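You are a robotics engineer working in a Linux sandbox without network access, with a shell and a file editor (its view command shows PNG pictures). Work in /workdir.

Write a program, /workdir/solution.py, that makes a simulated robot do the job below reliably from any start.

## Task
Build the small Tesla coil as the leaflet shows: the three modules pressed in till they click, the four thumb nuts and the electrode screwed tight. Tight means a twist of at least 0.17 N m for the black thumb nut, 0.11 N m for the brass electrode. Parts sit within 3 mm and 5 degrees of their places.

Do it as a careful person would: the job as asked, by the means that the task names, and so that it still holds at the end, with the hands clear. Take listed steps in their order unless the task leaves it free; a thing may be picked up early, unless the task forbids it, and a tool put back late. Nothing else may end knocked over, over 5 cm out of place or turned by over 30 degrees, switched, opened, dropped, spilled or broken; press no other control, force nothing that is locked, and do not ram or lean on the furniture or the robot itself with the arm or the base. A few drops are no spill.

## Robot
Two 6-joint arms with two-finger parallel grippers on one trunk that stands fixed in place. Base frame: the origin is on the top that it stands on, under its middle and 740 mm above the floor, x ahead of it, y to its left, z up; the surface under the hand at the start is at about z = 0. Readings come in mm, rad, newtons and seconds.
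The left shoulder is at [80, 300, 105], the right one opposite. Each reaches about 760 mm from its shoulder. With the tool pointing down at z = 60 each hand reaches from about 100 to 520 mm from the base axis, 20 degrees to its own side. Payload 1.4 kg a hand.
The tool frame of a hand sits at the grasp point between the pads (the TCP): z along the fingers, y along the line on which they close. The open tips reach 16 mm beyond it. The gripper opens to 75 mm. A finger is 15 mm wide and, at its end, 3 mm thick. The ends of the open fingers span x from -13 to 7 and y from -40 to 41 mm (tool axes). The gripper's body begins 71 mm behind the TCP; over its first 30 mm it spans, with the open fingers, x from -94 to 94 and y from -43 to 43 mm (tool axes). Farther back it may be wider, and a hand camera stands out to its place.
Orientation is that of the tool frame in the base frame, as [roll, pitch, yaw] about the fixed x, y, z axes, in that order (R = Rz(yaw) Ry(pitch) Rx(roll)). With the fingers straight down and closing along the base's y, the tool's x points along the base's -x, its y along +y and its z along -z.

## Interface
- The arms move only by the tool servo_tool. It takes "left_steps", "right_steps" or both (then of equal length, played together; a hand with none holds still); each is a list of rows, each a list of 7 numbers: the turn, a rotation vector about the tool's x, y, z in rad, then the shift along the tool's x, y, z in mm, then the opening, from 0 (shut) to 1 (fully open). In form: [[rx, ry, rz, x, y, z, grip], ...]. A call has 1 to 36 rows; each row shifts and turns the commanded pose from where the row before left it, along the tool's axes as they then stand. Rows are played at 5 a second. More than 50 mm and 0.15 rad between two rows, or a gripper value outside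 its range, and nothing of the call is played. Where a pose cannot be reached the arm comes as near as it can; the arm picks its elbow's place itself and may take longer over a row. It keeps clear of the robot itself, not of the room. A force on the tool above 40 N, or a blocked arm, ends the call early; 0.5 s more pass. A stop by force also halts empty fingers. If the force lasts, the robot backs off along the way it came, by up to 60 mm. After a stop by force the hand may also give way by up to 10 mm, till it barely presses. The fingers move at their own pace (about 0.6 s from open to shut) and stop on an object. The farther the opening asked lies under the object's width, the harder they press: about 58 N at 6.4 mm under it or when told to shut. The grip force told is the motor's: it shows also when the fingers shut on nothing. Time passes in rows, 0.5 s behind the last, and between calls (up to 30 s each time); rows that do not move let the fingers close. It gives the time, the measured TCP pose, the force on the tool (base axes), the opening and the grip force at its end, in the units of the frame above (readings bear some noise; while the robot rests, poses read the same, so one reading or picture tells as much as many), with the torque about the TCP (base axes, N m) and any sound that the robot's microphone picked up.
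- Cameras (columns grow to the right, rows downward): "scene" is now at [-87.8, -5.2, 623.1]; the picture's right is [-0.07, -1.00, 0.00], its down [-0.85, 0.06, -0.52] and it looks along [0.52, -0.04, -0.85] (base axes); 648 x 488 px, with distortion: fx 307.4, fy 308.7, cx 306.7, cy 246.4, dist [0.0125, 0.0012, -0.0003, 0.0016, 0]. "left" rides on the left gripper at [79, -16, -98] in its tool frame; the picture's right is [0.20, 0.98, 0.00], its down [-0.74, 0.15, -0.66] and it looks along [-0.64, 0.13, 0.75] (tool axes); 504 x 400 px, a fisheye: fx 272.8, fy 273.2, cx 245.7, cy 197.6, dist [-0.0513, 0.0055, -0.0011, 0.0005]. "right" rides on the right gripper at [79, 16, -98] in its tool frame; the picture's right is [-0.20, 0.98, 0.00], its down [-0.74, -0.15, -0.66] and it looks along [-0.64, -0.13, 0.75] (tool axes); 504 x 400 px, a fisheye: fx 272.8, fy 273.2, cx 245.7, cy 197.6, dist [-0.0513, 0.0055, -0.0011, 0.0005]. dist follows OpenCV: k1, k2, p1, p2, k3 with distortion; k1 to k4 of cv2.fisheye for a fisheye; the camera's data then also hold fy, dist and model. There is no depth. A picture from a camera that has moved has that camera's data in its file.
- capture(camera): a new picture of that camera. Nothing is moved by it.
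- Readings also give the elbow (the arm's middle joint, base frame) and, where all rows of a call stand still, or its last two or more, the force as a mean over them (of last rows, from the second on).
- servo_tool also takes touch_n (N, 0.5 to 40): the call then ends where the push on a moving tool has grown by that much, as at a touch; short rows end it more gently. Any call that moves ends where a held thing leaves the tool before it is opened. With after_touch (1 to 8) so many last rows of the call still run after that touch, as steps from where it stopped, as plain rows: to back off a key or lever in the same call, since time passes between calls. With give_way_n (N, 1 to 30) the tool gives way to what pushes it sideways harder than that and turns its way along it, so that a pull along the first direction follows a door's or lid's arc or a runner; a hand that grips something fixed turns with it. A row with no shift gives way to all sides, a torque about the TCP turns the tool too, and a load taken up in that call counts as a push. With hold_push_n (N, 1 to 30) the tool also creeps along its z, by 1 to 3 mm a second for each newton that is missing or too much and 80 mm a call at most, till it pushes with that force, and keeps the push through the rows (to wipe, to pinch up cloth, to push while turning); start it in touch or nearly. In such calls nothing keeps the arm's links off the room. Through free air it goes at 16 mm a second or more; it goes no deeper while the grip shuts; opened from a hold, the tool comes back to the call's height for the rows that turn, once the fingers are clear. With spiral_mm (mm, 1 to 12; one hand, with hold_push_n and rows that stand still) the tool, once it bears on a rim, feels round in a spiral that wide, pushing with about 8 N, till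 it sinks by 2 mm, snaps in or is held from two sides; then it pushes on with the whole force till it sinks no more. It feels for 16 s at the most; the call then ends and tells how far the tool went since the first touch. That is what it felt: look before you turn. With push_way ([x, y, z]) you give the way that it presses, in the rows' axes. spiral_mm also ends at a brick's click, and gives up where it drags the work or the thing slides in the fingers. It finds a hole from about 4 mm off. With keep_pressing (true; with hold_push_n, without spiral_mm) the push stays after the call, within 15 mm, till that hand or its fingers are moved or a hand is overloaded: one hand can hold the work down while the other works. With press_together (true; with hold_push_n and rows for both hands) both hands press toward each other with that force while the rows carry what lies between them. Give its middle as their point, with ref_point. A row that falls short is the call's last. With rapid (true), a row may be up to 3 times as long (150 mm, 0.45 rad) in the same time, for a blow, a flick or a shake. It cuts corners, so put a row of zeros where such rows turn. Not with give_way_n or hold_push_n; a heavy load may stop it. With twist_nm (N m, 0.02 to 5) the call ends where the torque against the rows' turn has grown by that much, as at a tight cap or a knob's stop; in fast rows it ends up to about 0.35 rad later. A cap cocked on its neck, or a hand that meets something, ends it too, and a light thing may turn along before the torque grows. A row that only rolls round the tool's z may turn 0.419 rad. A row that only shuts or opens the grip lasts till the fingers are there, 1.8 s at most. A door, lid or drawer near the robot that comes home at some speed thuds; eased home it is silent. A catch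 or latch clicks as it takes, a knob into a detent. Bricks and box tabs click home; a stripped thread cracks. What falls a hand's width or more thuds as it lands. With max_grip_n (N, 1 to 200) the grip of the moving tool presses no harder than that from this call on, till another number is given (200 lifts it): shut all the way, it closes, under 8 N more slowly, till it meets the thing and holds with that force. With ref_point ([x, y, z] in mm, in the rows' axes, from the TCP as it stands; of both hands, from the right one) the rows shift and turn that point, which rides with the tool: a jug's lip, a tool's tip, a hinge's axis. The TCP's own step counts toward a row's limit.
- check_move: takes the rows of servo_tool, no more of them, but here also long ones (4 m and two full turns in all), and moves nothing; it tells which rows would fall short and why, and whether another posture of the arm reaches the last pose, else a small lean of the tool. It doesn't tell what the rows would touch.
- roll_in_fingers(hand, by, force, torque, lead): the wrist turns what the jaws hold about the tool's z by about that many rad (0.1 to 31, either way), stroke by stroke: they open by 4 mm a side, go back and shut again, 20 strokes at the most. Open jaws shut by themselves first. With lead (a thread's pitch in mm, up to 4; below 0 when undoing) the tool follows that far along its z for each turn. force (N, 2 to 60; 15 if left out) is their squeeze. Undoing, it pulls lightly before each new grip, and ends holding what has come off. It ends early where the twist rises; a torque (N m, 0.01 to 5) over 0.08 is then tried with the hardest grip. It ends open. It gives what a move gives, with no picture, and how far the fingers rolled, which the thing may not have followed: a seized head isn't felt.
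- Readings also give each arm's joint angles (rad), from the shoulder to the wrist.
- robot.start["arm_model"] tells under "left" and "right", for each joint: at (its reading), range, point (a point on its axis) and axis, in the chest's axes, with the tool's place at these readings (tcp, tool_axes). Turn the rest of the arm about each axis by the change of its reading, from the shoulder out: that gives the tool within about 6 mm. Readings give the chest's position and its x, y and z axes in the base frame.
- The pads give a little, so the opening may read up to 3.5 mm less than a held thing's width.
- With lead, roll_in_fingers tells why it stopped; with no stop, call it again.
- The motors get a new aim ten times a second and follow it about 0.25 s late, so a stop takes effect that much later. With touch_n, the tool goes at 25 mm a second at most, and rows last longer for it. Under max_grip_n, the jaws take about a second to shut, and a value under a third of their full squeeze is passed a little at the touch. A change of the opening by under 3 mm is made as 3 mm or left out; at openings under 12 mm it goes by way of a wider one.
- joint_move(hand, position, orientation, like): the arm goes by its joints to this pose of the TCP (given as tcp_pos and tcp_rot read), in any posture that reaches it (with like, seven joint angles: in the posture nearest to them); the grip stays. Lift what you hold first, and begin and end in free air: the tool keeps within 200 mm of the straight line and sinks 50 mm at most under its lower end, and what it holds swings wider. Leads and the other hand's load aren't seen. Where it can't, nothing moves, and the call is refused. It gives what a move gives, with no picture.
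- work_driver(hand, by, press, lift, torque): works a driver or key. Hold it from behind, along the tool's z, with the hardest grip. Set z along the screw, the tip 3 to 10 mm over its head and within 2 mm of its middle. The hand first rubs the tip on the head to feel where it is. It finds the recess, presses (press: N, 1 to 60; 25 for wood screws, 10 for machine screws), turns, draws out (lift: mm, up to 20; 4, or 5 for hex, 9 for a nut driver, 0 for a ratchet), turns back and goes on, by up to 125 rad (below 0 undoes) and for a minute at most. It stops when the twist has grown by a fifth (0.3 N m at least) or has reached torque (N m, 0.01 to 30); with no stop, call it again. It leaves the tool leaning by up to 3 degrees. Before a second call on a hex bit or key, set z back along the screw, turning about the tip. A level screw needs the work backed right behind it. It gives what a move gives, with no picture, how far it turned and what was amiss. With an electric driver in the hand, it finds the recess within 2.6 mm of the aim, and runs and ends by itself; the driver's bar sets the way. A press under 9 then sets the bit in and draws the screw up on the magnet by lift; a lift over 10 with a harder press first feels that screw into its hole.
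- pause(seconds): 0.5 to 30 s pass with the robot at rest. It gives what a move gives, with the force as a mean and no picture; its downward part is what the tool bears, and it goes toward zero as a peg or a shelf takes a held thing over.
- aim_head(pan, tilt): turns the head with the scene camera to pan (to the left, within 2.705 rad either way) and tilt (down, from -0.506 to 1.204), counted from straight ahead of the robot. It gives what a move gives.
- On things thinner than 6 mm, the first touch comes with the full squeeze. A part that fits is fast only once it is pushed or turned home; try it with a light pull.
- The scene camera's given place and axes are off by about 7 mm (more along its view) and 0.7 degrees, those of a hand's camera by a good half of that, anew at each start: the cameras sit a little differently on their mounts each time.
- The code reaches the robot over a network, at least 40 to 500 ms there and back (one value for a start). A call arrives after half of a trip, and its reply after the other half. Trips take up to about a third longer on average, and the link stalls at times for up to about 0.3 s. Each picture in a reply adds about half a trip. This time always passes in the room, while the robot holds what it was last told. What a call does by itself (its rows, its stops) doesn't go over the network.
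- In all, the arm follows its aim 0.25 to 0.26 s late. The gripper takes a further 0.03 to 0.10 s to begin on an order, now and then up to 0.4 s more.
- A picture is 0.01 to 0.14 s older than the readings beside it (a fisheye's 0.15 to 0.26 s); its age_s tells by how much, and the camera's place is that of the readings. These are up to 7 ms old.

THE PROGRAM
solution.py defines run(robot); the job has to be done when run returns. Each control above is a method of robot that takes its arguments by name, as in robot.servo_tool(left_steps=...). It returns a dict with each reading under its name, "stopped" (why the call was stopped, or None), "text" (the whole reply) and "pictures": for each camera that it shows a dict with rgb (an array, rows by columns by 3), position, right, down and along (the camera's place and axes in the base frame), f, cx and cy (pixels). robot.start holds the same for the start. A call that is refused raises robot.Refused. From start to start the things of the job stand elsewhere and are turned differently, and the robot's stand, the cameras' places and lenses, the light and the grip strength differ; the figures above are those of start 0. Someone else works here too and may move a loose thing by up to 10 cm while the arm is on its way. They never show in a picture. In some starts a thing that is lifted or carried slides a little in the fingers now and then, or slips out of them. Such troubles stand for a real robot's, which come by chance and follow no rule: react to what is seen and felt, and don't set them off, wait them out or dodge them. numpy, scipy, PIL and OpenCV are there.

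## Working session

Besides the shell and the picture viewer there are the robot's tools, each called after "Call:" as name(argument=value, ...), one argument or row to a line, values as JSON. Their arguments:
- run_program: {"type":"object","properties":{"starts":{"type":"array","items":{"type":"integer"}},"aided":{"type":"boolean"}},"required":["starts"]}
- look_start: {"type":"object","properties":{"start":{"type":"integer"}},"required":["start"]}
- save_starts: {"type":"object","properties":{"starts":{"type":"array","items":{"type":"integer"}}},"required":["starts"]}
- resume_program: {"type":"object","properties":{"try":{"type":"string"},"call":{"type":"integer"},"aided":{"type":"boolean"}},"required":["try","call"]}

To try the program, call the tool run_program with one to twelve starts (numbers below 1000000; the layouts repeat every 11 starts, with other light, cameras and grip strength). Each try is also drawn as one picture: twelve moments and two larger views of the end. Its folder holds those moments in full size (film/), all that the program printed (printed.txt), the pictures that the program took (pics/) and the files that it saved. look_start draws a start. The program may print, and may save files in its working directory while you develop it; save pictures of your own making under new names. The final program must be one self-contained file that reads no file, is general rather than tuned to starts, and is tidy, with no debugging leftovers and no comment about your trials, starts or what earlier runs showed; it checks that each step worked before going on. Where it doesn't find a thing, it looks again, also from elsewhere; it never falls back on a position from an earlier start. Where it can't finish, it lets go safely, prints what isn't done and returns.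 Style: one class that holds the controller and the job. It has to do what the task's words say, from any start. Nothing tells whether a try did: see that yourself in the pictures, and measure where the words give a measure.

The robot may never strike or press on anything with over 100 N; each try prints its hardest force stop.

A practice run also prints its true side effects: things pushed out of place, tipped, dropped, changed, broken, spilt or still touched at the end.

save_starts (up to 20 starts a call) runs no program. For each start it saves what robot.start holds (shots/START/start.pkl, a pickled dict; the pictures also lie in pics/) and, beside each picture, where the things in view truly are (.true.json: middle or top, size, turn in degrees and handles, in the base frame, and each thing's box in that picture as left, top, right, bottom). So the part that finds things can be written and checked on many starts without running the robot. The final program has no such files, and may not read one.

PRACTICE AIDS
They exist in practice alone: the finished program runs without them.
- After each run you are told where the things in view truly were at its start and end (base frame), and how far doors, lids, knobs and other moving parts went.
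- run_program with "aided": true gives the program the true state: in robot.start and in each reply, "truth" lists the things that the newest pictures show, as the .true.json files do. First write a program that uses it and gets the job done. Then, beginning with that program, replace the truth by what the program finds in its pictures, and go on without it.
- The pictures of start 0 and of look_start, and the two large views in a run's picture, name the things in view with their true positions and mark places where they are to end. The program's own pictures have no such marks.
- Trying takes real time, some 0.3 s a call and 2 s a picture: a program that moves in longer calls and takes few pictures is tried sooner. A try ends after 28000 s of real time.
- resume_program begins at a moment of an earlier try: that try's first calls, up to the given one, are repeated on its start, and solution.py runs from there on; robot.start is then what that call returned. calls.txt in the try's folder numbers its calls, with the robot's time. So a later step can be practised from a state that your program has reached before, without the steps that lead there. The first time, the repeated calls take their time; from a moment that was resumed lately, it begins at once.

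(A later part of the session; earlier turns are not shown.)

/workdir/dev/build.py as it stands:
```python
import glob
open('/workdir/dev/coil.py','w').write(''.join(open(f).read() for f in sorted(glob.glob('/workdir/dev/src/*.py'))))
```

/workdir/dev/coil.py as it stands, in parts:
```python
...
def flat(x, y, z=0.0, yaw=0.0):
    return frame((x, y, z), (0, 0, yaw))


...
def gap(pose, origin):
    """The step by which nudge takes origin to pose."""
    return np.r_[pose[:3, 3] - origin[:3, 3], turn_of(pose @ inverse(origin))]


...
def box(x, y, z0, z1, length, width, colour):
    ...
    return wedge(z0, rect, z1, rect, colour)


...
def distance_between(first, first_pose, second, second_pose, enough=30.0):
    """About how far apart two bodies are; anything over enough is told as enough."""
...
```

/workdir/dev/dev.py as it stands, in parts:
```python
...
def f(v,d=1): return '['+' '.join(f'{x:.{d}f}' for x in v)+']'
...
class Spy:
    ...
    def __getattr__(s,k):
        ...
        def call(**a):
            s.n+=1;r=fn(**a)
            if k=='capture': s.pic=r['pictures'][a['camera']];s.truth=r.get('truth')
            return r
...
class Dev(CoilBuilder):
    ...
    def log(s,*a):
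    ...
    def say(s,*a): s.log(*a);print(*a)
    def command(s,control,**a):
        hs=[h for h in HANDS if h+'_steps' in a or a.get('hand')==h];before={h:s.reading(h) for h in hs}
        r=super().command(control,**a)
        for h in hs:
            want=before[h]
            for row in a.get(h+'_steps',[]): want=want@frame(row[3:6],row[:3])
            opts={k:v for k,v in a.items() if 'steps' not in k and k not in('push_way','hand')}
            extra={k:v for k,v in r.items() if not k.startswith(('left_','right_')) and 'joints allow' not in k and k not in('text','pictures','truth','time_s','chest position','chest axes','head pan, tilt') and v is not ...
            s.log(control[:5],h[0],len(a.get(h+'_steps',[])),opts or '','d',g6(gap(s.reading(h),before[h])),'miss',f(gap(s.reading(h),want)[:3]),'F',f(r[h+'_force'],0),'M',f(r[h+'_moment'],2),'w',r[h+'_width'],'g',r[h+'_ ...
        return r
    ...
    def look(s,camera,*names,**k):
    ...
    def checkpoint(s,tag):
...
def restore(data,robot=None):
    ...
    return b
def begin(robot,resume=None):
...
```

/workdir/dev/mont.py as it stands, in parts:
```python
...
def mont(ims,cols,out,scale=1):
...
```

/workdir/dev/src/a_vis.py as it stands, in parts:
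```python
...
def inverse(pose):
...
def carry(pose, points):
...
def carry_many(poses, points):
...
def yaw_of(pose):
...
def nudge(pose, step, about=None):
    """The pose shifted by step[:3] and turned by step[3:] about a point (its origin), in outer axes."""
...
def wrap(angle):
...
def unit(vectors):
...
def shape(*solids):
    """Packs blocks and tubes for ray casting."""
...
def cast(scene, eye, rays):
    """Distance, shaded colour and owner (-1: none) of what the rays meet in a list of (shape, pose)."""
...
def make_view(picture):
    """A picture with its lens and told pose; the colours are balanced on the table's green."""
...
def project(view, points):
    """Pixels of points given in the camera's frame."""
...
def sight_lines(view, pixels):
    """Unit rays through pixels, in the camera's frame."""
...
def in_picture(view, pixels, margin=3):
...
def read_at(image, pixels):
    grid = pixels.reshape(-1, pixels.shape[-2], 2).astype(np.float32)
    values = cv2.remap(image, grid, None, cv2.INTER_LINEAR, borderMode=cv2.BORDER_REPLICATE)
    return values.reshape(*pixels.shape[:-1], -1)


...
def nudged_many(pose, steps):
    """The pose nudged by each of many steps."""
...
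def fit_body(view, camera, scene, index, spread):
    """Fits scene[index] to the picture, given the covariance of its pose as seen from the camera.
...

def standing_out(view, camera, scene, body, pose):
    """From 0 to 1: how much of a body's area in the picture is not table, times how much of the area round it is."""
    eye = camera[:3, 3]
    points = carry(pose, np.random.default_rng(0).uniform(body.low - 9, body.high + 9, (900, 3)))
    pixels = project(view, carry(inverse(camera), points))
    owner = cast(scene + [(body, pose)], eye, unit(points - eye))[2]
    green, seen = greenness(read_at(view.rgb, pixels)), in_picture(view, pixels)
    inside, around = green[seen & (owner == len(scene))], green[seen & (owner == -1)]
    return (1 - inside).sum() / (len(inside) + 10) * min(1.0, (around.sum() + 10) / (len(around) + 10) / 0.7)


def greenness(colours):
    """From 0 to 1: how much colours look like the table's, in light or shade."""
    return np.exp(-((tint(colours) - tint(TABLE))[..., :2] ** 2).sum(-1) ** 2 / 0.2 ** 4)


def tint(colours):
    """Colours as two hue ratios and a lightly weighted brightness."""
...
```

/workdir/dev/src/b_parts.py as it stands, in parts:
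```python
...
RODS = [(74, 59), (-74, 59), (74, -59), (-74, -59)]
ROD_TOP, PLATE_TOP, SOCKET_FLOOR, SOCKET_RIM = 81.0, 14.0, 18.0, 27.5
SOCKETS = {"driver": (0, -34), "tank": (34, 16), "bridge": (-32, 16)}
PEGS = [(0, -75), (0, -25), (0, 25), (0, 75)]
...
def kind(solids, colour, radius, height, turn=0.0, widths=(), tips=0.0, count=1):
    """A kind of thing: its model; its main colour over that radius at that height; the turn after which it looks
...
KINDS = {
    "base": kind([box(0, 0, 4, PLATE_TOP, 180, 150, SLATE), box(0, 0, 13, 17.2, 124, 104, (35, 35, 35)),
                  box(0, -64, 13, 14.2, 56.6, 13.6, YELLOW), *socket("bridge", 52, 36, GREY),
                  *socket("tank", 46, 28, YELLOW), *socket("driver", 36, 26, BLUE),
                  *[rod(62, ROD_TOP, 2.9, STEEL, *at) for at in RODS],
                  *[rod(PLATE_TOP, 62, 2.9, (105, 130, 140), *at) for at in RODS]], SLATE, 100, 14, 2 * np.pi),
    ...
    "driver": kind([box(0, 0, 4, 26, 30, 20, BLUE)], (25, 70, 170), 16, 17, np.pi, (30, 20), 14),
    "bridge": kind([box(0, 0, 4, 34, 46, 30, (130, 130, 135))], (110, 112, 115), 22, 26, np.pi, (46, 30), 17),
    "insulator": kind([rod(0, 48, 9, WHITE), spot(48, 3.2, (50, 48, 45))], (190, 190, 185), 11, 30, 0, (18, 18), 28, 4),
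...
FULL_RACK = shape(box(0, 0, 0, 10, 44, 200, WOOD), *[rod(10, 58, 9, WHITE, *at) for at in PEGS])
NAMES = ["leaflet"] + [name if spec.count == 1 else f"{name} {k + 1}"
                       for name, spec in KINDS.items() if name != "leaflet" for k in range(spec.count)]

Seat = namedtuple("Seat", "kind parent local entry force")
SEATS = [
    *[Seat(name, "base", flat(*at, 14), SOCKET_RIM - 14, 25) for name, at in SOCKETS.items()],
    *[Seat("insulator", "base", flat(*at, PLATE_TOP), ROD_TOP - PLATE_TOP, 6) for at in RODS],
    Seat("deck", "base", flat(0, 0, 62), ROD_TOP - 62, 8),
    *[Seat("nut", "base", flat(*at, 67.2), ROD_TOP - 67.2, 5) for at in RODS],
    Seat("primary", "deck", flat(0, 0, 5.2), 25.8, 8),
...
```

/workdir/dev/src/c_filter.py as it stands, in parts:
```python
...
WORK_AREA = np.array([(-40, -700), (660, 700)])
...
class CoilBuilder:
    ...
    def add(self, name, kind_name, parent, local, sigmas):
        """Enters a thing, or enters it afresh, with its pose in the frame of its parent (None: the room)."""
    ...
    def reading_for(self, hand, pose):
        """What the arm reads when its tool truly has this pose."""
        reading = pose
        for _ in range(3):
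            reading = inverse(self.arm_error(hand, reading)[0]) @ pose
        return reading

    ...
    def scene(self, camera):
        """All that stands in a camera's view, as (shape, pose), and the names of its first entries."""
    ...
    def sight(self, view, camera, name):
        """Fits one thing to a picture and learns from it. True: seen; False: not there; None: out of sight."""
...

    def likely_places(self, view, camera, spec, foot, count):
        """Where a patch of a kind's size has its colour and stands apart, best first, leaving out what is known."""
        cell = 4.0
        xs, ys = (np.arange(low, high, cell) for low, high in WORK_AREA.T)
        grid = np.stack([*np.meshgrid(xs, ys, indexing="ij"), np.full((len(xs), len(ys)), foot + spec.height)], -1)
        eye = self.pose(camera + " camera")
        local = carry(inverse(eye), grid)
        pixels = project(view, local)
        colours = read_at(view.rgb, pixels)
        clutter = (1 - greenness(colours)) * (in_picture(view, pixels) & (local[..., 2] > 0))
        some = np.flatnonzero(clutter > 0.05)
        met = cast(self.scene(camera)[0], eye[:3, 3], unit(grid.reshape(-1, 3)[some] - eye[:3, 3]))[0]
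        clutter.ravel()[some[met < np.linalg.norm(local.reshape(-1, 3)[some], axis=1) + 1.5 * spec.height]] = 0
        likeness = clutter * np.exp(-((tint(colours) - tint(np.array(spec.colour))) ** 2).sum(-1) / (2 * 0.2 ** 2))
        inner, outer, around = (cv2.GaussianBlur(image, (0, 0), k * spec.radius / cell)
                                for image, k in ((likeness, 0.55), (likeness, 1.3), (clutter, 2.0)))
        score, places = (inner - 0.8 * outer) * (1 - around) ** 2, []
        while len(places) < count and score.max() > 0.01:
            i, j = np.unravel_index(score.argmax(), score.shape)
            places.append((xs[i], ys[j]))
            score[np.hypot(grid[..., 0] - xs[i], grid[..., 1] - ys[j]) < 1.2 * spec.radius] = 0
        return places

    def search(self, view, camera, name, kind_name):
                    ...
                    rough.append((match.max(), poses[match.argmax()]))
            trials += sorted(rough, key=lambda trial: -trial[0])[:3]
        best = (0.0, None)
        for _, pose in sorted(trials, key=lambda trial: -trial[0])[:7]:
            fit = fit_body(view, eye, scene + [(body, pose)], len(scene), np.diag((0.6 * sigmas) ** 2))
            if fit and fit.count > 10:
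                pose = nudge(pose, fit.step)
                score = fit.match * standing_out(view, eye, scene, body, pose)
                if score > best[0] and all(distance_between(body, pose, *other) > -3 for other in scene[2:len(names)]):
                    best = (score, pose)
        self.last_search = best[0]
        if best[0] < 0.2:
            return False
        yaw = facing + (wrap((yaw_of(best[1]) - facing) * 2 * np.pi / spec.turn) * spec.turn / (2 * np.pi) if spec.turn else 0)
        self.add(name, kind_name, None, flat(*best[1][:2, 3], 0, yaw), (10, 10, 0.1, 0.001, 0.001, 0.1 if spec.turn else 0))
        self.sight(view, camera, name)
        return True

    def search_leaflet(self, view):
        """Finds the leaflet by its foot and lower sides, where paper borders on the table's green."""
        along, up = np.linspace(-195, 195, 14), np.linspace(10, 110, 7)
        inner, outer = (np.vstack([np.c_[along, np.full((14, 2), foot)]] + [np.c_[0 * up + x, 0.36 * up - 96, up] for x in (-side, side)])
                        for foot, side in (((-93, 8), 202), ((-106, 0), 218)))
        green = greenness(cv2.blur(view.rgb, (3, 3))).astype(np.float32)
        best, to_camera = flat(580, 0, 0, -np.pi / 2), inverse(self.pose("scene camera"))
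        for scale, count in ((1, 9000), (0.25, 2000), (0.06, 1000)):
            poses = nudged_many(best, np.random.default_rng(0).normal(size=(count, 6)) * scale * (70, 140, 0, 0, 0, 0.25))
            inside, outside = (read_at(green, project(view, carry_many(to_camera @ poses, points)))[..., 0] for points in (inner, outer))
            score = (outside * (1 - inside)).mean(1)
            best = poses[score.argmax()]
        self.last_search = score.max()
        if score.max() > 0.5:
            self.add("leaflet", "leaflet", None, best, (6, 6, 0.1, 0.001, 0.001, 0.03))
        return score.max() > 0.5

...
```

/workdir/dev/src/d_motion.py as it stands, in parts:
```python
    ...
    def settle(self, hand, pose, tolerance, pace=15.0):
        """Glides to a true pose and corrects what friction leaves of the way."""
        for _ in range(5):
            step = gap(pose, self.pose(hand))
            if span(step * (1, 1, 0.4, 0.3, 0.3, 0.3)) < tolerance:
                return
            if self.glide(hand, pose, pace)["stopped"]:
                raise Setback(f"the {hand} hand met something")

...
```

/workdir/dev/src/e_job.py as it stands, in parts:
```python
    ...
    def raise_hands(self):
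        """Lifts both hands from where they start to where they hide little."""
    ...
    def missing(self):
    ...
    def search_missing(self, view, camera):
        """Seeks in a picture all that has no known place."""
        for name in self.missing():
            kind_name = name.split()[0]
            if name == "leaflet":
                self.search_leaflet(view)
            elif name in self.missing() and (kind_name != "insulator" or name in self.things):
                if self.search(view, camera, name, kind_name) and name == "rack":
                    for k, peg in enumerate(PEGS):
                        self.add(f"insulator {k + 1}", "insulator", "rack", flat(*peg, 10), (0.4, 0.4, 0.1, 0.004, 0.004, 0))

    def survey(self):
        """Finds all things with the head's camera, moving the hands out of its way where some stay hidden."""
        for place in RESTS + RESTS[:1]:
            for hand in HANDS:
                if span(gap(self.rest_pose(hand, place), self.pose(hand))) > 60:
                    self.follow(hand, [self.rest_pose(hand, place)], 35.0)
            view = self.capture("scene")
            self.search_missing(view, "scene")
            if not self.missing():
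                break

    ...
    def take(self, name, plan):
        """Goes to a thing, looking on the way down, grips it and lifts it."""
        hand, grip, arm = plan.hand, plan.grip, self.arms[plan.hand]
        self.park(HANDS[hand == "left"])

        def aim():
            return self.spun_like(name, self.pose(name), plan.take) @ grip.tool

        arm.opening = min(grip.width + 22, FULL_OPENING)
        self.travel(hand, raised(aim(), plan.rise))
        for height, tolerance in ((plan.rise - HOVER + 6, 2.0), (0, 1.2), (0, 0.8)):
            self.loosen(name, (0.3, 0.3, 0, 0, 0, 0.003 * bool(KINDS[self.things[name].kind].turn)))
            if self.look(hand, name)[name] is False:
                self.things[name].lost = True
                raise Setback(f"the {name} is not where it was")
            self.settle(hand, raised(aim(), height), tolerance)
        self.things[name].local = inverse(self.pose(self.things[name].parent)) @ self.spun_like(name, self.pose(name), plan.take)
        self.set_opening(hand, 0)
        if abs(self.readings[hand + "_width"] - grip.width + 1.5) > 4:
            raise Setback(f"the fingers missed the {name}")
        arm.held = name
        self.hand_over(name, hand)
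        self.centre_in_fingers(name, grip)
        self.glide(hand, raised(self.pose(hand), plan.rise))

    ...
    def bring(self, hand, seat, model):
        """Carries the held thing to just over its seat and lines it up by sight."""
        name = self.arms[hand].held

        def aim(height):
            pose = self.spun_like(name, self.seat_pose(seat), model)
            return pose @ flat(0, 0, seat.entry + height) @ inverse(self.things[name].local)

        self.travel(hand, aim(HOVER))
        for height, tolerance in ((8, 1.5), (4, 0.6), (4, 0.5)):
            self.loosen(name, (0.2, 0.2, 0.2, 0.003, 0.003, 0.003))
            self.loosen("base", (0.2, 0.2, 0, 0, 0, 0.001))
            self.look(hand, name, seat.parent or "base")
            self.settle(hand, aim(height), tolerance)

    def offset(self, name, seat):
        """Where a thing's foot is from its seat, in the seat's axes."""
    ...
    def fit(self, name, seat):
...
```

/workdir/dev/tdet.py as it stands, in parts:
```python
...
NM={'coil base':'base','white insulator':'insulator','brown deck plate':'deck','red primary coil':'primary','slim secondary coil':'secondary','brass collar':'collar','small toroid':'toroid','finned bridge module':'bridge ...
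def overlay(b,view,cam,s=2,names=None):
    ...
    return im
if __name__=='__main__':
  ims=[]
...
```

```bash
cd /workdir; python3 - <<'E'
p='/workdir/dev/src/c_filter.py';s=open(p).read()
s=s.replace('''                if score > best[0] and all(distance_between(body, pose, *other) > -3 for other in scene[2:len(names)]):''','''                if score > best[0] and all(distance_between(body, pose, *other) > (-3 if k < len(names) else 8)
                                           for k, other in enumerate(scene)):''')
open(p,'w').write(s)
p='/workdir/dev/src/b_parts.py';s=open(p).read()
s=s.replace('''Seat(name, "base", flat(*at, 14), SOCKET_RIM - 14, 25)''','''Seat(name, "base", flat(*at, 17.4), SOCKET_RIM - 17.4, 25)''')
s=s.replace("PLATE_TOP, SOCKET_FLOOR, SOCKET_RIM = 81.0, 14.0, 18.0, 27.5","PLATE_TOP, SOCKET_FLOOR, SOCKET_RIM = 81.0, 14.0, 21.0, 27.5")
open(p,'w').write(s)
p='/workdir/dev/src/d_motion.py';s=open(p).read()
s=s.replace("        for _ in range(5):\n            step = gap(pose","        for _ in range(3):\n            step = gap(pose")
open(p,'w').write(s)
p='/workdir/dev/src/e_job.py';s=open(p).read()
s=s.replace("((8, 1.5), (4, 0.6), (4, 0.5))","((8, 2.0), (3, 1.0), (3, 0.9))").replace("(0, 1.2), (0, 0.8))","(0, 1.6), (0, 1.1))").replace("HOVER + 6, 2.0)","HOVER + 6, 2.5)")
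open(p,'w').write(s)
p='/workdir/dev/dev.py';s=open(p).read()
s=s.replace("if k not in('text'","if k not in('text'").replace("extra={k:v for k,v in r.items() if not","extra={k[-22:]:(v[:110] if isinstance(v,str) else v) for k,v in r.items() if not k.startswith('stopped in') and not")
open(p,'w').write(s)
E
python3 dev/build.py
cat > solution.py <<'E'
import sys; sys.path.insert(0,'/workdir/dev')
from dev import *
def run(robot):
    b=begin(robot)
    b.raise_hands(); b.survey(); b.checkpoint('surveyed')
    for k,seat in enumerate(SEATS[:8]):
        name=seat.kind if seat.kind!='insulator' else f'insulator {k-2}'
        while not b.fit(name,seat): pass
        b.say(name,'offset',f(b.offset(name,seat))); b.checkpoint(name)
E
cat > dev/lg.sh <<'E'
#!/bin/bash
# lg.sh RUN [pattern]: digest of a log
grep -E "${2:-PLAN|hold_push|=====|stopped|offset|heard|SETBACK|roll_}" /workdir/runs/$1*/log.txt -h | cut -c1-${3:-330}
E
chmod +x dev/lg.sh
```

```text
(no output)
```

Call:
run_program(
  starts=[0],
)

```text
start 0: the program crashed; ended at 87 s after 48 calls; force stops 0; side effects: none; picture: runs/008_start0/film.png
truly, at the start (base frame, mm): coil base middle [231.0, 28.0, 41.0], turned -75.0 degrees; white insulator middle [261.0, 266.0, 34.0], turned -89.0 degrees; white insulator middle [311.0, 266.0, 34.0], turned -89.0 degrees; white insulator middle [361.0, 267.0, 34.0], turned -89.0 degrees; white insulator middle [411.0, 267.0, 34.0], turned -89.0 degrees; brown deck plate middle [246.0, -190.0, 16.0], turned -87.0 degrees; red primary coil middle [283.0, -387.0, 17.0], turned -95.0 degrees; slim secondary coil middle [378.0, -109.0, 72.0], turned -95.0 degrees; brass collar middle [198.0, -369.0, 6.0], turned -61.0 degrees; small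 toroid middle [401.0, -234.0, 14.0], turned -86.0 degrees; finned bridge module middle [134.0, 184.0, 17.0], turned -102.0 degrees; yellow tank capacitor middle [258.0, 181.0, 17.0], turned -120.0 degrees; blue driver module middle [400.0, 182.0, 13.0], turned -101.0 degrees; black thumb nut middle [410.0, 369.0, 7.0], turned -144.0 degrees; black thumb nut middle [190.0, 240.0, 7.0], turned 148.0 degrees; black thumb nut middle [289.0, 337.0, 7.0], turned -163.0 degrees
truly, at the end (base frame, mm): coil base middle [231.0, 28.0, 41.0], turned -75.0 degrees; white insulator middle [261.0, 266.0, 34.0], turned -89.0 degrees; white insulator middle [311.0, 266.0, 34.0], turned -89.0 degrees; white insulator middle [411.0, 267.0, 34.0], turned -89.0 degrees; brown deck plate middle [246.0, -190.0, 16.0], turned -87.0 degrees; red primary coil middle [283.0, -387.0, 17.0], turned -95.0 degrees; slim secondary coil middle [378.0, -109.0, 72.0], turned -95.0 degrees; brass collar middle [198.0, -369.0, 6.0], turned -61.0 degrees; small toroid middle [401.0, -234.0, 14.0], turned -86.0 degrees; finned bridge module middle [134.0, 184.0, 17.0], turned -102.0 degrees; yellow tank capacitor middle [255.0, -1.0, 35.0], turned -74.0 degrees; blue driver module middle [198.0, 19.0, 31.0], turned -75.0 degrees; black thumb nut middle [190.0, 240.0, 7.0], turned 148.0 degrees; black thumb nut middle [289.0, 337.0, 7.0], turned -163.0 degrees; black thumb nut middle [190.0, 353.0, 7.0], turned -171.0 degrees; brass electrode middle [344.0, -321.0, 22.0], turned -156.0 degrees
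driver offset [0.1 -0.0 -0.4]
tank offset [0.2 -0.5 0.3]
Traceback (most recent call last):
  File "solution.py", line 8, in run
    while not b.fit(name,seat): pass
              ~~~~~^^^^^^^^^^^
  File "/workdir/dev/coil.py", line 1238, in fit
    self.take(name, plan)
    ~~~~~~~~~^^^^^^^^^^^^
  File "/workdir/dev/coil.py", line 1151, in take
    raise Setback(f"the {name} is not where it was")
coil.Setback: the bridge is not where it was
```

```bash
cd /workdir; dev/lg.sh 008
```

```text
#2 t4 ===== surveyed
#2 t4 PLAN driver ('left', '1.1', 'lean', 0, 'w', 20, '[-24 22 86 72 -0 76]', '[-65 18 88 74 0 10]') 0.2s
#24 t46 servo l 3 {'hold_push_n': 25, 'spiral_mm': 3} d [-1.4 -0.4 -14.9][0.1 -0.4 -0.2] miss [-1.4 -0.4 -14.9] F [2 -2 8] M [-0.05 0.00 0.04] w 18.7 g 57.9 {'stopped': 'stopped in row 3 (left hand): it sank and bears again, or is held from two sides; the commanded pose is now th', ' since the first touch': [-0.2, 0.0, -6.5], 'h
#27 t49 driver offset [0.1 -0.0 -0.4]
#27 t49 ===== driver
#27 t49 PLAN tank ('left', '2.0', 'lean', 10, 'w', 22, '[-32 -7 117 68 14 78]', '[-56 20 84 67 7 12]') 0.3s
#43 t79 servo l 3 {'hold_push_n': 25, 'spiral_mm': 3} d [-2.9 -0.3 -13.1][-0.3 -0.4 -0.1] miss [-2.9 -0.3 -13.1] F [-0 2 4] M [-0.12 -0.02 -0.02] w 21.1 g 57.6 {'stopped': 'stopped in row 3 (left hand): it sank and bears again, or is held from two sides; the commanded pose is now th', ' since the first touch': [-0.3, 0.2, -6.4],
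#46 t82 tank offset [0.2 -0.5 0.3]
#46 t82 ===== tank
#46 t82 PLAN bridge ('left', '1.6', 'lean', 0, 'w', 30, '[-68 -21 129 71 4 30]', '[-54 15 91 73 4 14]') 0.3s
```

```bash
cd /workdir; tail -1 runs/008_start0/log.txt | cut -c1-400; python3 dev/show.py 008 "[48]" 1 4 "(150,30,400,230)" raw; cp v/a.png /tmp/a1.png; python3 dev/show.py 008 "[48]" 1 4 "(150,30,400,230)"; python3 -c "
import cv2,numpy as np
cv2.imwrite('v/a.png',np.hstack([cv2.imread('/tmp/a1.png'),cv2.imread('v/a.png')]))"
```

```text
#48 t86 LOOK left lef m0.66 n128 s0.7 [-0.0 0.1 0.1][0.0 0.0 -0.0] | bri!NO m0.28 n110 s1.0 [1.2 0.6 0.1][-0.1 -0.0 1.2] | rac m0.58 n44 s0.7 [-0.5 0.4 -0.4][0.0 0.0 0.0] | bas m0.51 n261 s0.3 [-0.1 -0.0 0.1] | ins1!NO m0.30 n41 s0.4 [0.0 0.1 0.1] | nut2 m0.75 n140 s1.2 [-0.6 -1.1 -0.0]
```

View /workdir/v/a.png

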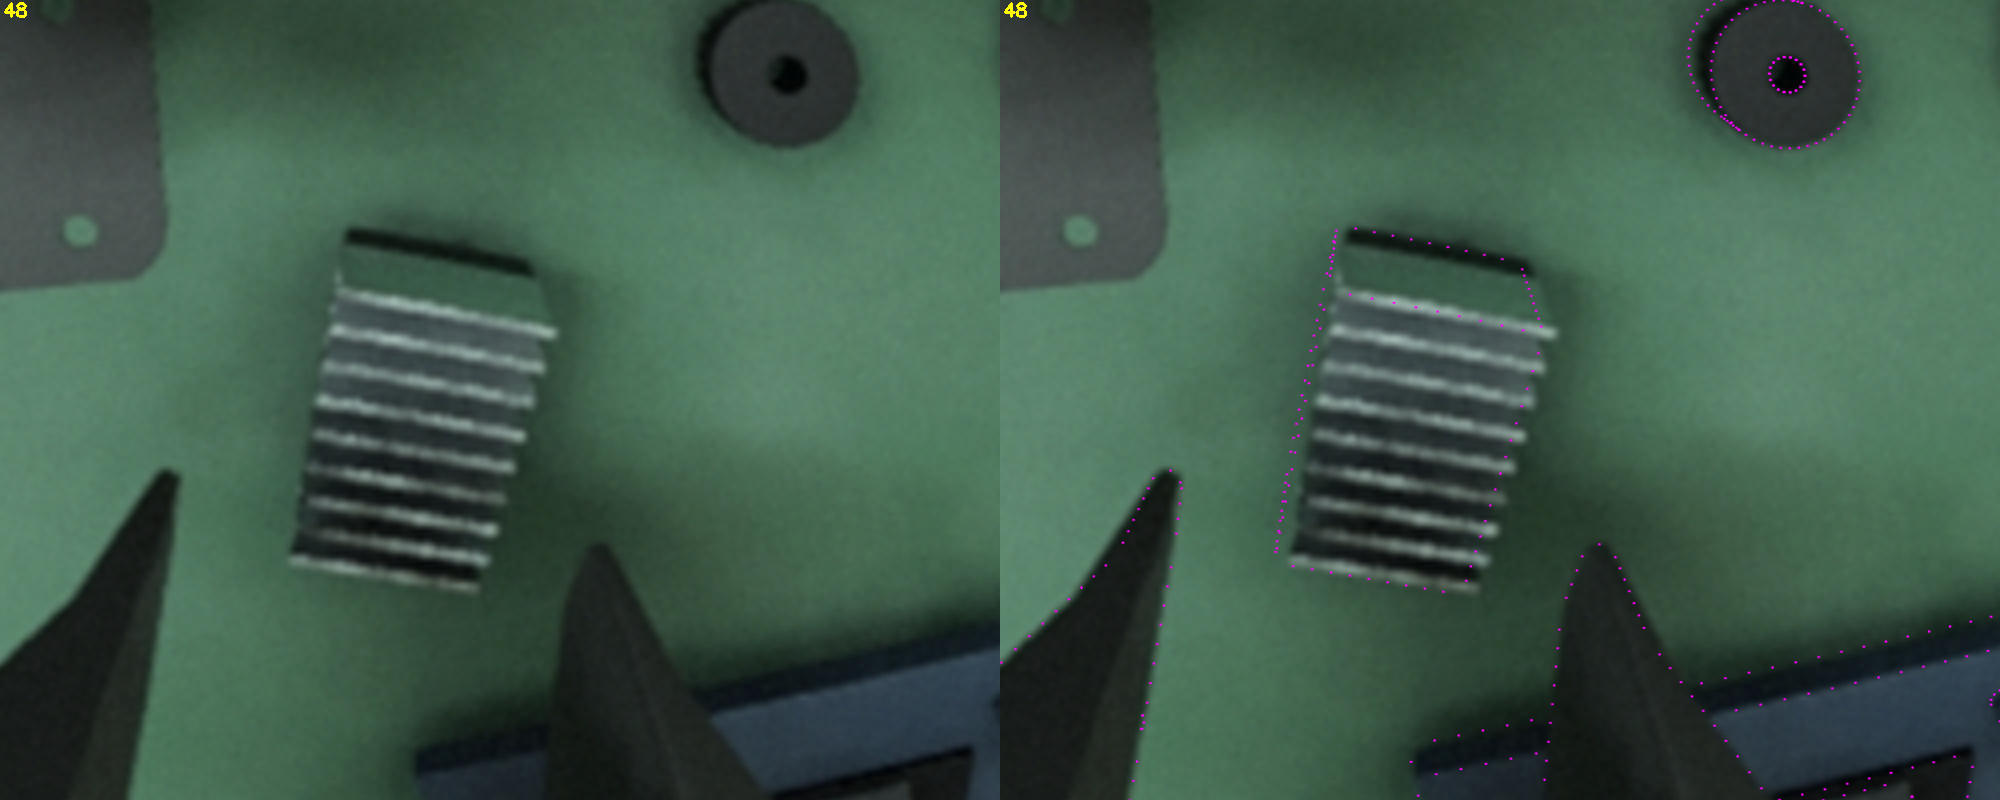

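```bash
cd /workdir; python3 - <<'E'
p='/workdir/dev/src/b_parts.py';s=open(p).read()
s=s.replace('''kind([box(0, 0, 4, 34, 46, 30, (130, 130, 135))], (110, 112, 115)''','''kind([box(0, 0, 4, 11, 46, 30, (25, 25, 25)), box(0, 0, 11, 33, 46, 28.5, (75, 80, 82)),
                    *[box(x, 0, 33, 34, 1.6, 30, (200, 200, 200)) for x in np.linspace(-22.2, 22.2, 9)]], (110, 112, 115)''')
open(p,'w').write(s)
E
python3 dev/build.py; cat > dev/relook.py <<'E'
"""relook.py RUN "[calls]" cols scale crop: redo looks offline with the present code"""
from dev import *
from mont import mont
import glob
def relook(run,n):
    D=pickle.load(open(f"{glob.glob('runs/'+run+'*')[0]}/looks/{n:04d}.pkl",'rb'));b=restore(D['state'],Spy(SimpleNamespace(start=None,Refused=None,capture=lambda camera:{'pictures':{camera:D['pic']}})))
    b.keep=lambda names=():None;b.look(D['cam'],*D['names']);return b,D
if __name__=='__main__':
    ims=[];sc=float(sys.argv[4]);crop=eval(sys.argv[5]) if len(sys.argv)>5 else None
    for n in eval(sys.argv[2]):
        b,D=relook(sys.argv[1],n);print(n,' | '.join(b.sights)[:330]);im=overlay(b,b.cur[0],D['cam'],sc)
        if crop: im=np.ascontiguousarray(im[int(crop[1]*sc):int(crop[3]*sc),int(crop[0]*sc):int(crop[2]*sc)])
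        cv2.putText(im,f'{n}',(3,16),0,.6,(0,255,255),2);ims.append(im)
    mont(ims,int(sys.argv[3]),'v/a.png')
E
python3 dev/relook.py 008 "[48]" 1 4 "(200,60,330,200)"; export OMP_NUM_THREADS=1; (python3 dev/tdet.py "range(6)" 1 > /tmp/d0 2>&1 & python3 dev/tdet.py "range(6,12)" 1 > /tmp/d1 2>&1; wait); cat /tmp/d0 /tmp/d1 | sed 's/lea.*bri/bri/; s/ele.*col/col/';python3 dev/relook.py 008 "[48]" 1 4 "(200,60,330,200)" >/dev/null
```

```text
0 9 bri 24/12/-0 col 54/13 nut 46/108 nut 41/15 nut 40/16 nut 39/785
1 9 bri NO 17 col 38/3 nut 38/5 nut 30/4 nut 29/5 nut 28/6
2 9 bri 27/2/-1 col NO 0 nut 43/92 nut 39/2 nut 38/3 nut 32/3
3 9 bri NO 14 col 48/6 nut 48/8 nut 47/8 nut 46/9 nut 43/9
4 8 bri 20/3/-0 col 36/7 nut 47/183 nut 36/4 nut 26/4 nut 24/4
5 8 bri 28/7/-1 col 51/7 nut 41/8 nut 40/67 nut 40/8 nut 39/8
6 9 bri 26/3/-0 col 40/5 nut 46/2 nut 40/93 nut 38/1 nut 31/1
7 9 bri 29/5/0 col 54/5 nut 33/74 nut NO 19 nut NO 19 nut NO 19
8 10 bri 34/10/1 col 49/10 nut 52/12 nut 47/12 nut 44/13 nut 43/13
9 8 bri 21/4/16 col 64/6 nut 30/160 nut 29/6 nut 23/5 nut 22/5
10 8 bri 28/9/-2 col NO 0 nut 50/87 nut 37/10 nut 36/10 nut 30/10
11 8 bri NO 16 col 56/3 nut 41/102 nut 34/2 nut 33/2 nut 30/2Traceback (most recent call last):
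  File "/workdir/dev/relook.py", line 11, in <module>
    b,D=relook(sys.argv[1],n);print(n,' | '.join(b.sights)[:330]);im=overlay(b,b.cur[0],D['cam'],sc)
        ~~~~~~^^^^^^^^^^^^^^^
  File "/workdir/dev/relook.py", line 7, in relook
    b.keep=lambda names=():None;b.look(D['cam'],*D['names']);return b,D
                                ~~~~~~^^^^^^^^^^^^^^^^^^^^^^
  File "/workdir/dev/dev.py", line 51, in look
    r=super().look(camera,*names,**k);s.keep(names);return r
  File "/workdir/dev/coil.py", line 901, in look
    view = self.capture(camera)
  File "/workdir/dev/dev.py", line 35, in capture
    v=super().capture(camera);s.cur=(v,camera);s.sights=[];s.before=s.state()
                                                                    ~~~~~~~^^
  File "/workdir/dev/dev.py", line 41, in state
    return pickle.dumps(d)
           ~~~~~~~~~~~~^^^
AttributeError: Can't get local object 'relook.<locals>.<lambda>'
Traceback (most recent call last):
  File "/workdir/dev/relook.py", line 11, in <module>
    b,D=relook(sys.argv[1],n);print(n,' | '.join(b.sights)[:330]);im=overlay(b,b.cur[0],D['cam'],sc)
        ~~~~~~^^^^^^^^^^^^^^^
  File "/workdir/dev/relook.py", line 7, in relook
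    b.keep=lambda names=():None;b.look(D['cam'],*D['names']);return b,D
                                ~~~~~~^^^^^^^^^^^^^^^^^^^^^^
  File "/workdir/dev/dev.py", line 51, in look
    r=super().look(camera,*names,**k);s.keep(names);return r
  File "/workdir/dev/coil.py", line 901, in look
    view = self.capture(camera)
  File "/workdir/dev/dev.py", line 35, in capture
    v=super().capture(camera);s.cur=(v,camera);s.sights=[];s.before=s.state()
                                                                    ~~~~~~~^^
  File "/workdir/dev/dev.py", line 41, in state
    return pickle.dumps(d)
           ~~~~~~~~~~~~^^^
AttributeError: Can't get local object 'relook.<locals>.<lambda>'
```

View /workdir/v/a.png

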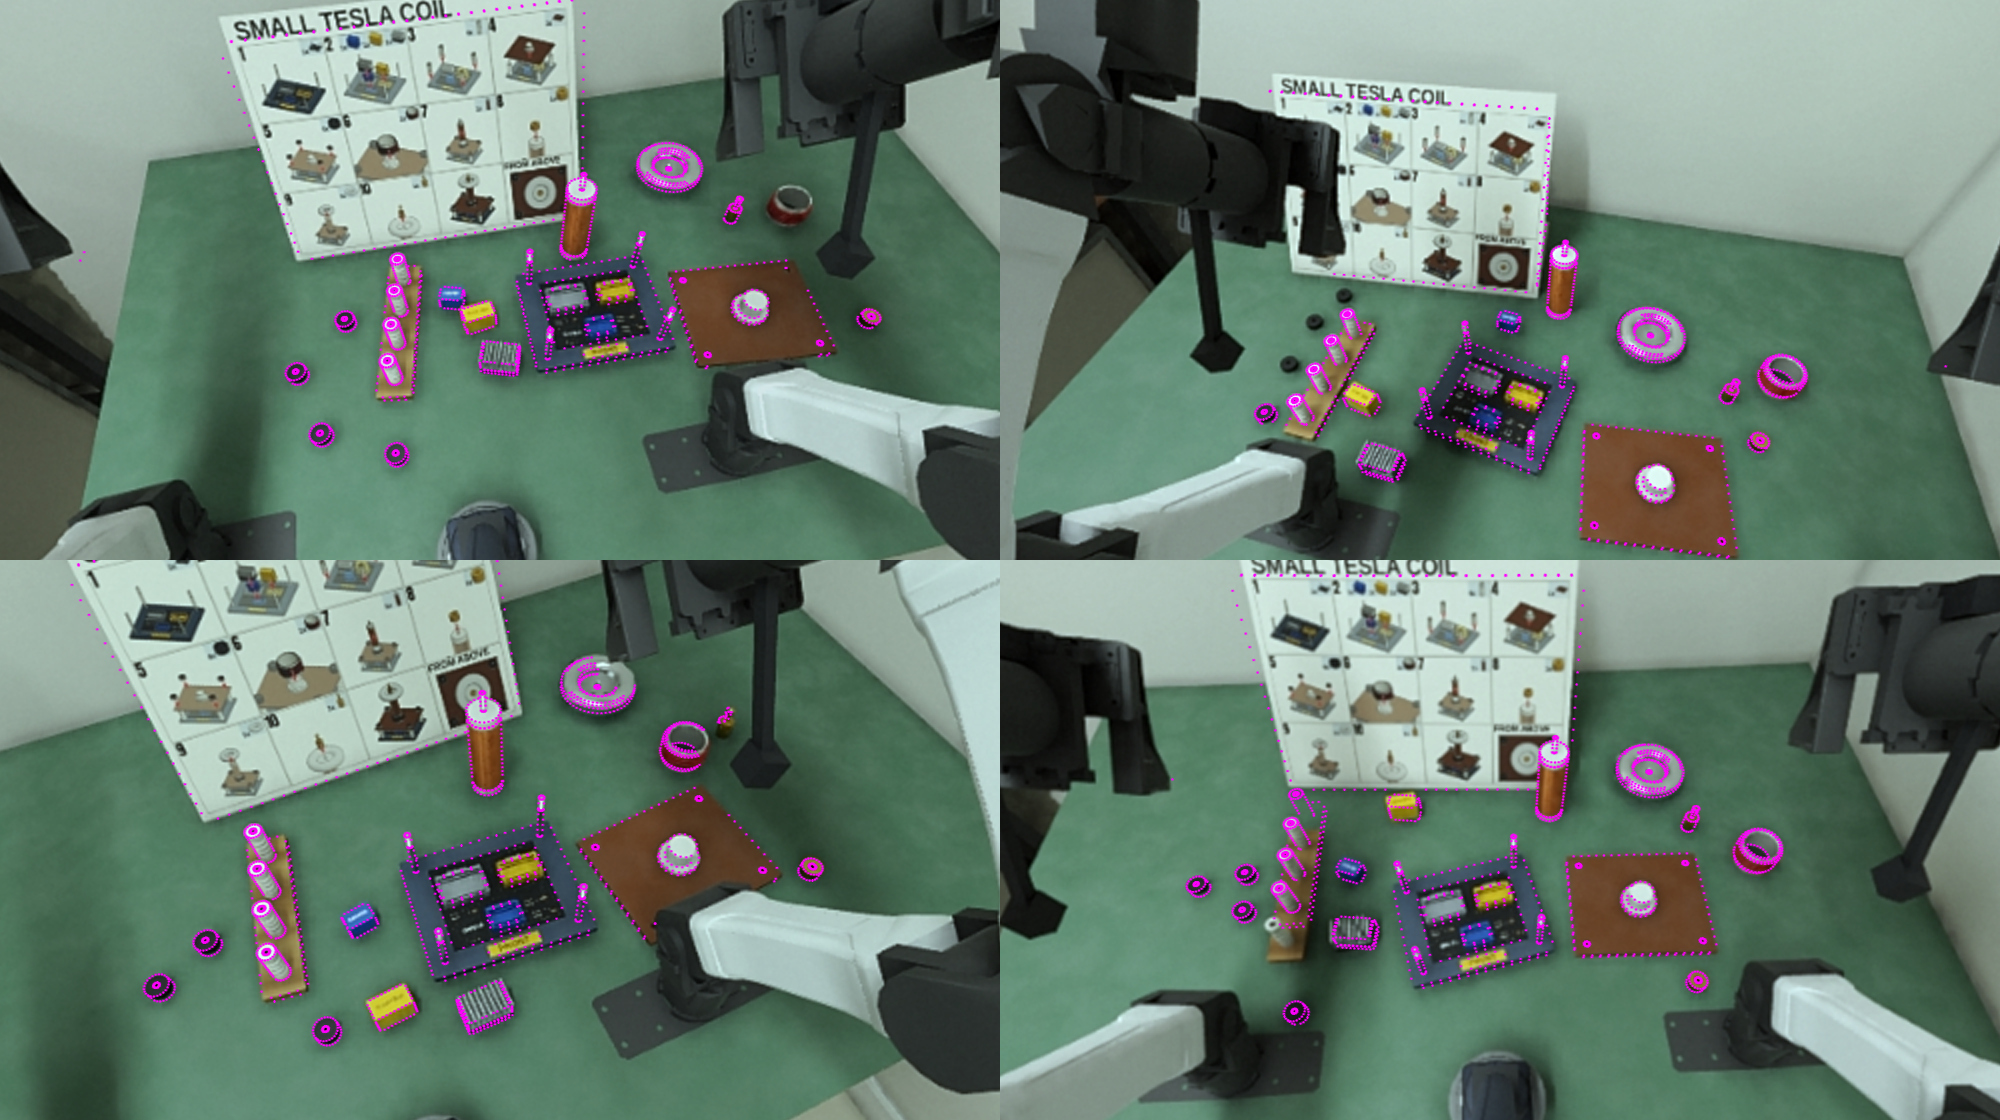

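```bash
cd /workdir; python3 - <<'E'
p='/workdir/dev/src/a_vis.py';s=open(p).read()
a=s.index("def standing_out");b=s.index("def greenness")
s=s[:a]+'''def clutter_of(view, camera, scene):
    """For each pixel: its tint, how far it shows something that is neither table nor in the scene, and 1 where
    nothing of the scene stands."""
    height, width = view.rgb.shape[:2]
    pixels = np.stack(np.meshgrid(np.arange(0.5, width, 2), np.arange(0.5, height, 2)), -1)
    owner = cast(scene, camera[:3, 3], sight_lines(view, pixels) @ camera[:3, :3].T)[2].reshape(pixels.shape[:2])
    free = cv2.erode(cv2.resize(np.uint8(owner < 0), (width, height), interpolation=cv2.INTER_NEAREST), np.ones((3, 3)))
    free = free * in_picture(view, np.stack(np.meshgrid(np.arange(width), np.arange(height)), -1))
    return np.dstack([tint(view.rgb), free * (1 - greenness(view.rgb)), free]).astype(np.float32)


def cover(view, camera, clutter, body, pose, sigmas):
    """Shifts a body to where it covers clutter of its own colours best; gives how well (0 to 1) and the pose."""
    eye, random = camera[:3, 3], np.random.default_rng(0)
    points = random.uniform(body.low - 4 - body.reach / 8, body.high + 4 + body.reach / 8, (260, 3))
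    _, colours, owner = cast([(body, pose)], eye, unit(carry(pose, points) - eye))
    inside = owner == 0
    for scale, count in ((1, 90), (0.3, 40)):
        poses = nudged_many(pose, random.normal(size=(count, 6)) * sigmas * scale)
        seen = read_at(clutter, project(view, carry_many(inverse(camera) @ poses, points)))
        likeness = np.exp(-((seen[:, inside, :3] - tint(colours[inside])) ** 2).sum(-1) / (2 * 0.35 ** 2))
        covered = (likeness * seen[:, inside, 3]).sum(1) / np.maximum(seen[:, inside, 4].sum(1), 0.7 * inside.sum() + 1)
        score = covered * (1 - seen[:, ~inside, 3].mean(1)) ** 1.5
        pose = poses[score.argmax()]
    return score.max(), pose


'''+s[b:]
s=s.replace("    owner = cast([(body, pose)]","    owner = cast([(body, pose)]")
open(p,'w').write(s)
p='/workdir/dev/src/c_filter.py';s=open(p).read()
a=s.index("    def likely_places");b=s.index("    def search_leaflet")
s=s[:a]+'''    def likely_places(self, view, camera, clutter, spec):
        """Where a patch of a kind's size has its colour and stands apart, best first."""
        cell = 4.0
        xs, ys = (np.arange(low, high, cell) for low, high in WORK_AREA.T)
        grid = np.stack([*np.meshgrid(xs, ys, indexing="ij"), np.full((len(xs), len(ys)), spec.height)], -1)
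        seen = read_at(clutter, project(view, carry(inverse(self.pose(camera + " camera")), grid)))
        likeness = seen[..., 3] * np.exp(-((seen[..., :3] - tint(np.array(spec.colour))) ** 2).sum(-1) / (2 * 0.25 ** 2))
        inner, outer, around = (cv2.GaussianBlur(image, (0, 0), k * spec.radius / cell)
                                for image, k in ((likeness, 0.55), (likeness, 1.3), (seen[..., 3], 2.0)))
        score, places = (inner - 0.8 * outer) * (1 - around) ** 2, []
        while len(places) < 5 and score.max() > (places[0][0] / 4 if places else 0.01):
            i, j = np.unravel_index(score.argmax(), score.shape)
            places.append((score[i, j], xs[i], ys[j]))
            score[np.hypot(grid[..., 0] - xs[i], grid[..., 1] - ys[j]) < 1.2 * spec.radius] = 0
        return [place[1:] for place in places]

    def candidates(self, view, camera, clutter, kind_name):
        """Poses in which a picture may show a kind of thing standing on the table, as (score, kind, pose)."""
        spec, eye = KINDS[kind_name], self.pose(camera + " camera")
        body = FULL_RACK if kind_name == "rack" else spec.body
        scene, names = self.scene(camera)
        sigmas = np.array([2 + spec.radius / 4, 2 + spec.radius / 4, 0, 0, 0, 0.13 if spec.turn else 0])
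        facing = yaw_of(self.pose("base")) if "base" in names else -np.pi / 2
        yaws = facing + (np.arange(-spec.turn / 2 + 0.17, spec.turn / 2, 0.35) if spec.turn else np.zeros(1))
        found = []
        for x, y in self.likely_places(view, camera, clutter, spec):
            rough = sorted((cover(view, eye, clutter, body, flat(x, y, 0, yaw), sigmas) for yaw in yaws), key=lambda hit: -hit[0])
            for score, pose in rough[:4]:
                if score > 0.2:
                    score, pose = cover(view, eye, clutter, body, pose, sigmas / 2)
                    fit = fit_body(view, eye, scene + [(body, pose)], len(scene), np.diag(np.minimum(sigmas, 8) ** 2 / 4))
                    if fit and fit.count > 8:
                        found.append((score * (0.3 + fit.match), kind_name, nudge(pose, fit.step)))
        return found

    def search(self, view, camera, names):
        """Looks all over a picture for things that stand on the table and enters those that it finds."""
        clutter = clutter_of(view, self.pose(camera + " camera"), self.scene(camera)[0])
        found = [hit for kind_name in dict.fromkeys(map(kind_of, names)) for hit in self.candidates(view, camera, clutter, kind_name)]
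        self.scores = {}
        for score, kind_name, pose in sorted(found, key=lambda hit: -hit[0]):
            spec, (scene, known) = KINDS[kind_name], self.scene(camera)
            name = next((name for name in names if kind_of(name) == kind_name and name not in known), None)
            if name and score > 0.22 and all(distance_between(spec.body, pose, *other) > (-3 if k < len(known) else 8)
                                             for k, other in enumerate(scene)):
                self.add(name, kind_name, None, pose, (10, 10, 0.1, 0.001, 0.001, 0.1 if spec.turn else 0))
                self.scores[name] = score
                self.sight(view, camera, name)

'''+s[b:]
s=s.replace('''self.last_search = score.max()
        if score.max() > 0.5:
            self.add("leaflet", "leaflet", None, best, (6, 6, 0.1, 0.001, 0.001, 0.03))
        return score.max() > 0.5''','''if score.max() > 0.5:
            self.add("leaflet", "leaflet", None, best, (6, 6, 0.1, 0.001, 0.001, 0.03))''')
open(p,'w').write(s)
p='/workdir/dev/src/b_parts.py';s=open(p).read()
s=s.replace('''
Seat = namedtuple''','''

def kind_of(name):
    return name.split()[0]


Seat = namedtuple''')
open(p,'w').write(s)
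p='/workdir/dev/src/e_job.py';s=open(p).read()
a=s.index("        for name in self.missing():\n            kind_name");b=s.index("    def survey")
s=s[:a]+'''        if "leaflet" in self.missing():
            self.search_leaflet(view)
        for kinds in (("base", "deck", "rack"), ("toroid", "secondary", "primary"), (*SOCKETS, "insulator", "electrode", "collar", "nut")):
            names = [name for name in self.missing() if kind_of(name) in kinds and (kind_of(name) != "insulator" or name in self.things)]
            if names:
                self.search(view, camera, names)
            if "rack" in self.things and "insulator 1" not in self.things:
                for k, peg in enumerate(PEGS):
                    self.add(f"insulator {k + 1}", "insulator", "rack", flat(*peg, 10), (0.4, 0.4, 0.1, 0.004, 0.004, 0))

'''+s[b:]
open(p,'w').write(s)
p='/workdir/dev/src/a_vis.py';s=open(p).read()
s=s.replace('''    values = cv2.remap(image, grid, None, cv2.INTER_LINEAR, borderMode=cv2.BORDER_REPLICATE)
    return values.reshape(*pixels.shape[:-1], -1)''','''    image = np.atleast_3d(image)
    values = [cv2.remap(image[..., k:k + 4], grid, None, cv2.INTER_LINEAR) for k in range(0, image.shape[2], 4)]
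    return np.dstack(values).reshape(*pixels.shape[:-1], -1)''')
open(p,'w').write(s)
p='/workdir/dev/tdet.py';s=open(p).read()
a=s.index("if __name__")
s=s[:a]+'''if __name__=='__main__':
  ims=[]
  class B(CoilBuilder):
    def search(b,*a): super().search(*a);b.all.update(b.scores)
  for s in eval(sys.argv[1]):
    D=pickle.load(open(f'runs/004_start{s}/log.pkl','rb'));L=D['shots']
    b=B(SimpleNamespace(start=D['start']));q=L[int(sys.argv[2])];b.readings.update(q['r']);b.all={}
    T={(NM[t['name']],*t['centre'][:2]):t['yaw'] for x in L for t in x['r']['truth']}
    v=make_view(q['pic']);o=[];t0=time.time();b.search_missing(v,'scene')
    for n in NAMES[1:]:
        k=kind_of(n)
        if k=='insulator' and n[-1]!='1': continue
        if n in b.things:
            p=b.pose(n);c=[(np.hypot(x-p[0,3],y-p[1,3]),np.degrees(wrap(np.radians(yw)-yaw_of(p)))) for (kk,x,y),yw in T.items() if kk==k]
            d=min(c) if c else (-1,0)
            o.append(f'{k[:3]} {100*b.all.get(n,0):.0f}'+(f'/{d[0]:.0f}' if d[0]>16 else '')+(f'/{d[1]:.0f}d' if KINDS[k].turn and abs(d[1])>3 else ''))
        else: o.append(f'{k[:3]} NO')
    print(s,round(time.time()-t0),' '.join(o))
    ims.append(overlay(b,v,'scene')[160:720,100:1100])
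  mont(ims[:4],2,'v/a.png')
'''
open(p,'w').write(s)
p='/workdir/dev/relook.py';s=open(p).read()
s=s.replace("b.keep=lambda names=():None;","Dev.keep=lambda s,names=():None;")
open(p,'w').write(s)
E
python3 dev/build.py; export OMP_NUM_THREADS=1; (python3 dev/tdet.py "range(6)" 1 > /tmp/d0 2>&1 & python3 dev/tdet.py "range(6,12)" 1 > /tmp/d1 2>&1; wait); cat /tmp/d0 /tmp/d1; python3 dev/relook.py 008 "[48]" 1 4 "(200,60,330,200)"
```

```text
0 10 bas 58 dec 66 rac 59 tor 63 sec 70 pri 41 tan NO dri 34 bri 37 ins 0 ele 33 col 32 nut 61/107 nut 54/17 nut 48 nut 48/17
1 8 bas 47 dec 51 rac 60 tor 59 sec 64 pri NO tan NO dri 25 bri 38/3d ins 0 ele NO col NO nut 55 nut 43 nut 39 nut 39
2 8 bas 62 dec 64 rac 33 tor 61 sec 62 pri 42 tan NO dri 26/12d bri 41 ins 0 ele 26 col NO nut 52 nut 49/102 nut 47 nut 43
3 9 bas 56 dec 65 rac 60 tor 53 sec 40 pri NO tan 24/3d dri 36 bri 40 ins 0 ele NO col 28 nut 68 nut 61 nut 61 nut 56
4 10 bas 48 dec 54 rac 58 tor 57 sec 41 pri NO tan NO dri 23/10d bri 38/3d ins 0 ele NO col NO nut 61/182 nut 51 nut 39 nut 35
5 9 bas 54 dec 68 rac 62 tor 40 sec 45 pri 43 tan 26/17d dri 26/6d bri 46 ins 0 ele 31 col 31 nut 50 nut 49 nut 48/64 nut 47
6 8 bas 42 dec 59 rac 62 tor 62 sec 68 pri 37 tan NO dri NO bri 41 ins 0 ele 26 col NO nut 63 nut 57/92 nut 52 nut 43
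7 9 bas 46 dec 66 rac 55 tor 71 sec 51 pri 41 tan 22/-21d dri 22/22d bri 45/-5d ins 0 ele 29 col 29 nut 45/71 nut 39 nut 38 nut 34
8 10 bas 55 dec 64 rac 65 tor 64 sec 63 pri 42 tan 23 dri 30 bri 50 ins 0 ele NO col 28 nut 70 nut 67 nut 61 nut 59
9 10 bas 62 dec 62 rac 46 tor 65 sec 35 pri 40 tan 23/30d dri 23/-11d bri 38 ins 0 ele 30 col 32 nut 43 nut 39/159 nut 37 nut 37
10 10 bas 60 dec 56 rac 60 tor 50 sec 42 pri 41 tan NO dri 26/-3d bri 44 ins 0 ele 26 col NO nut 65/86 nut 46 nut 45 nut 39
11 10 bas 59 dec 67 rac 59 tor 60 sec 62 pri 38 tan 24 dri 32 bri 33 ins 0 ele 31 col 35 nut 56/101 nut 47 nut 41 nut 40
48 lef m0.66 n128 s0.7 [-0.0 0.1 0.1][0.0 0.0 -0.0] | bri m0.68 n296 s1.5 [1.4 0.2 0.2][-0.3 -0.0 1.2] | rac m0.59 n44 s1.3 [-0.9 0.5 -0.5][-0.0 0.1 0.1] | bas m0.51 n260 s1.0 [-0.6 0.0 -0.4] | ins1!NO m0.29 n41 s0.3 [0.0 0.1 0.0] | nut2 m0.75 n140 s1.5 [-1.0 -1.2 -0.1]
```

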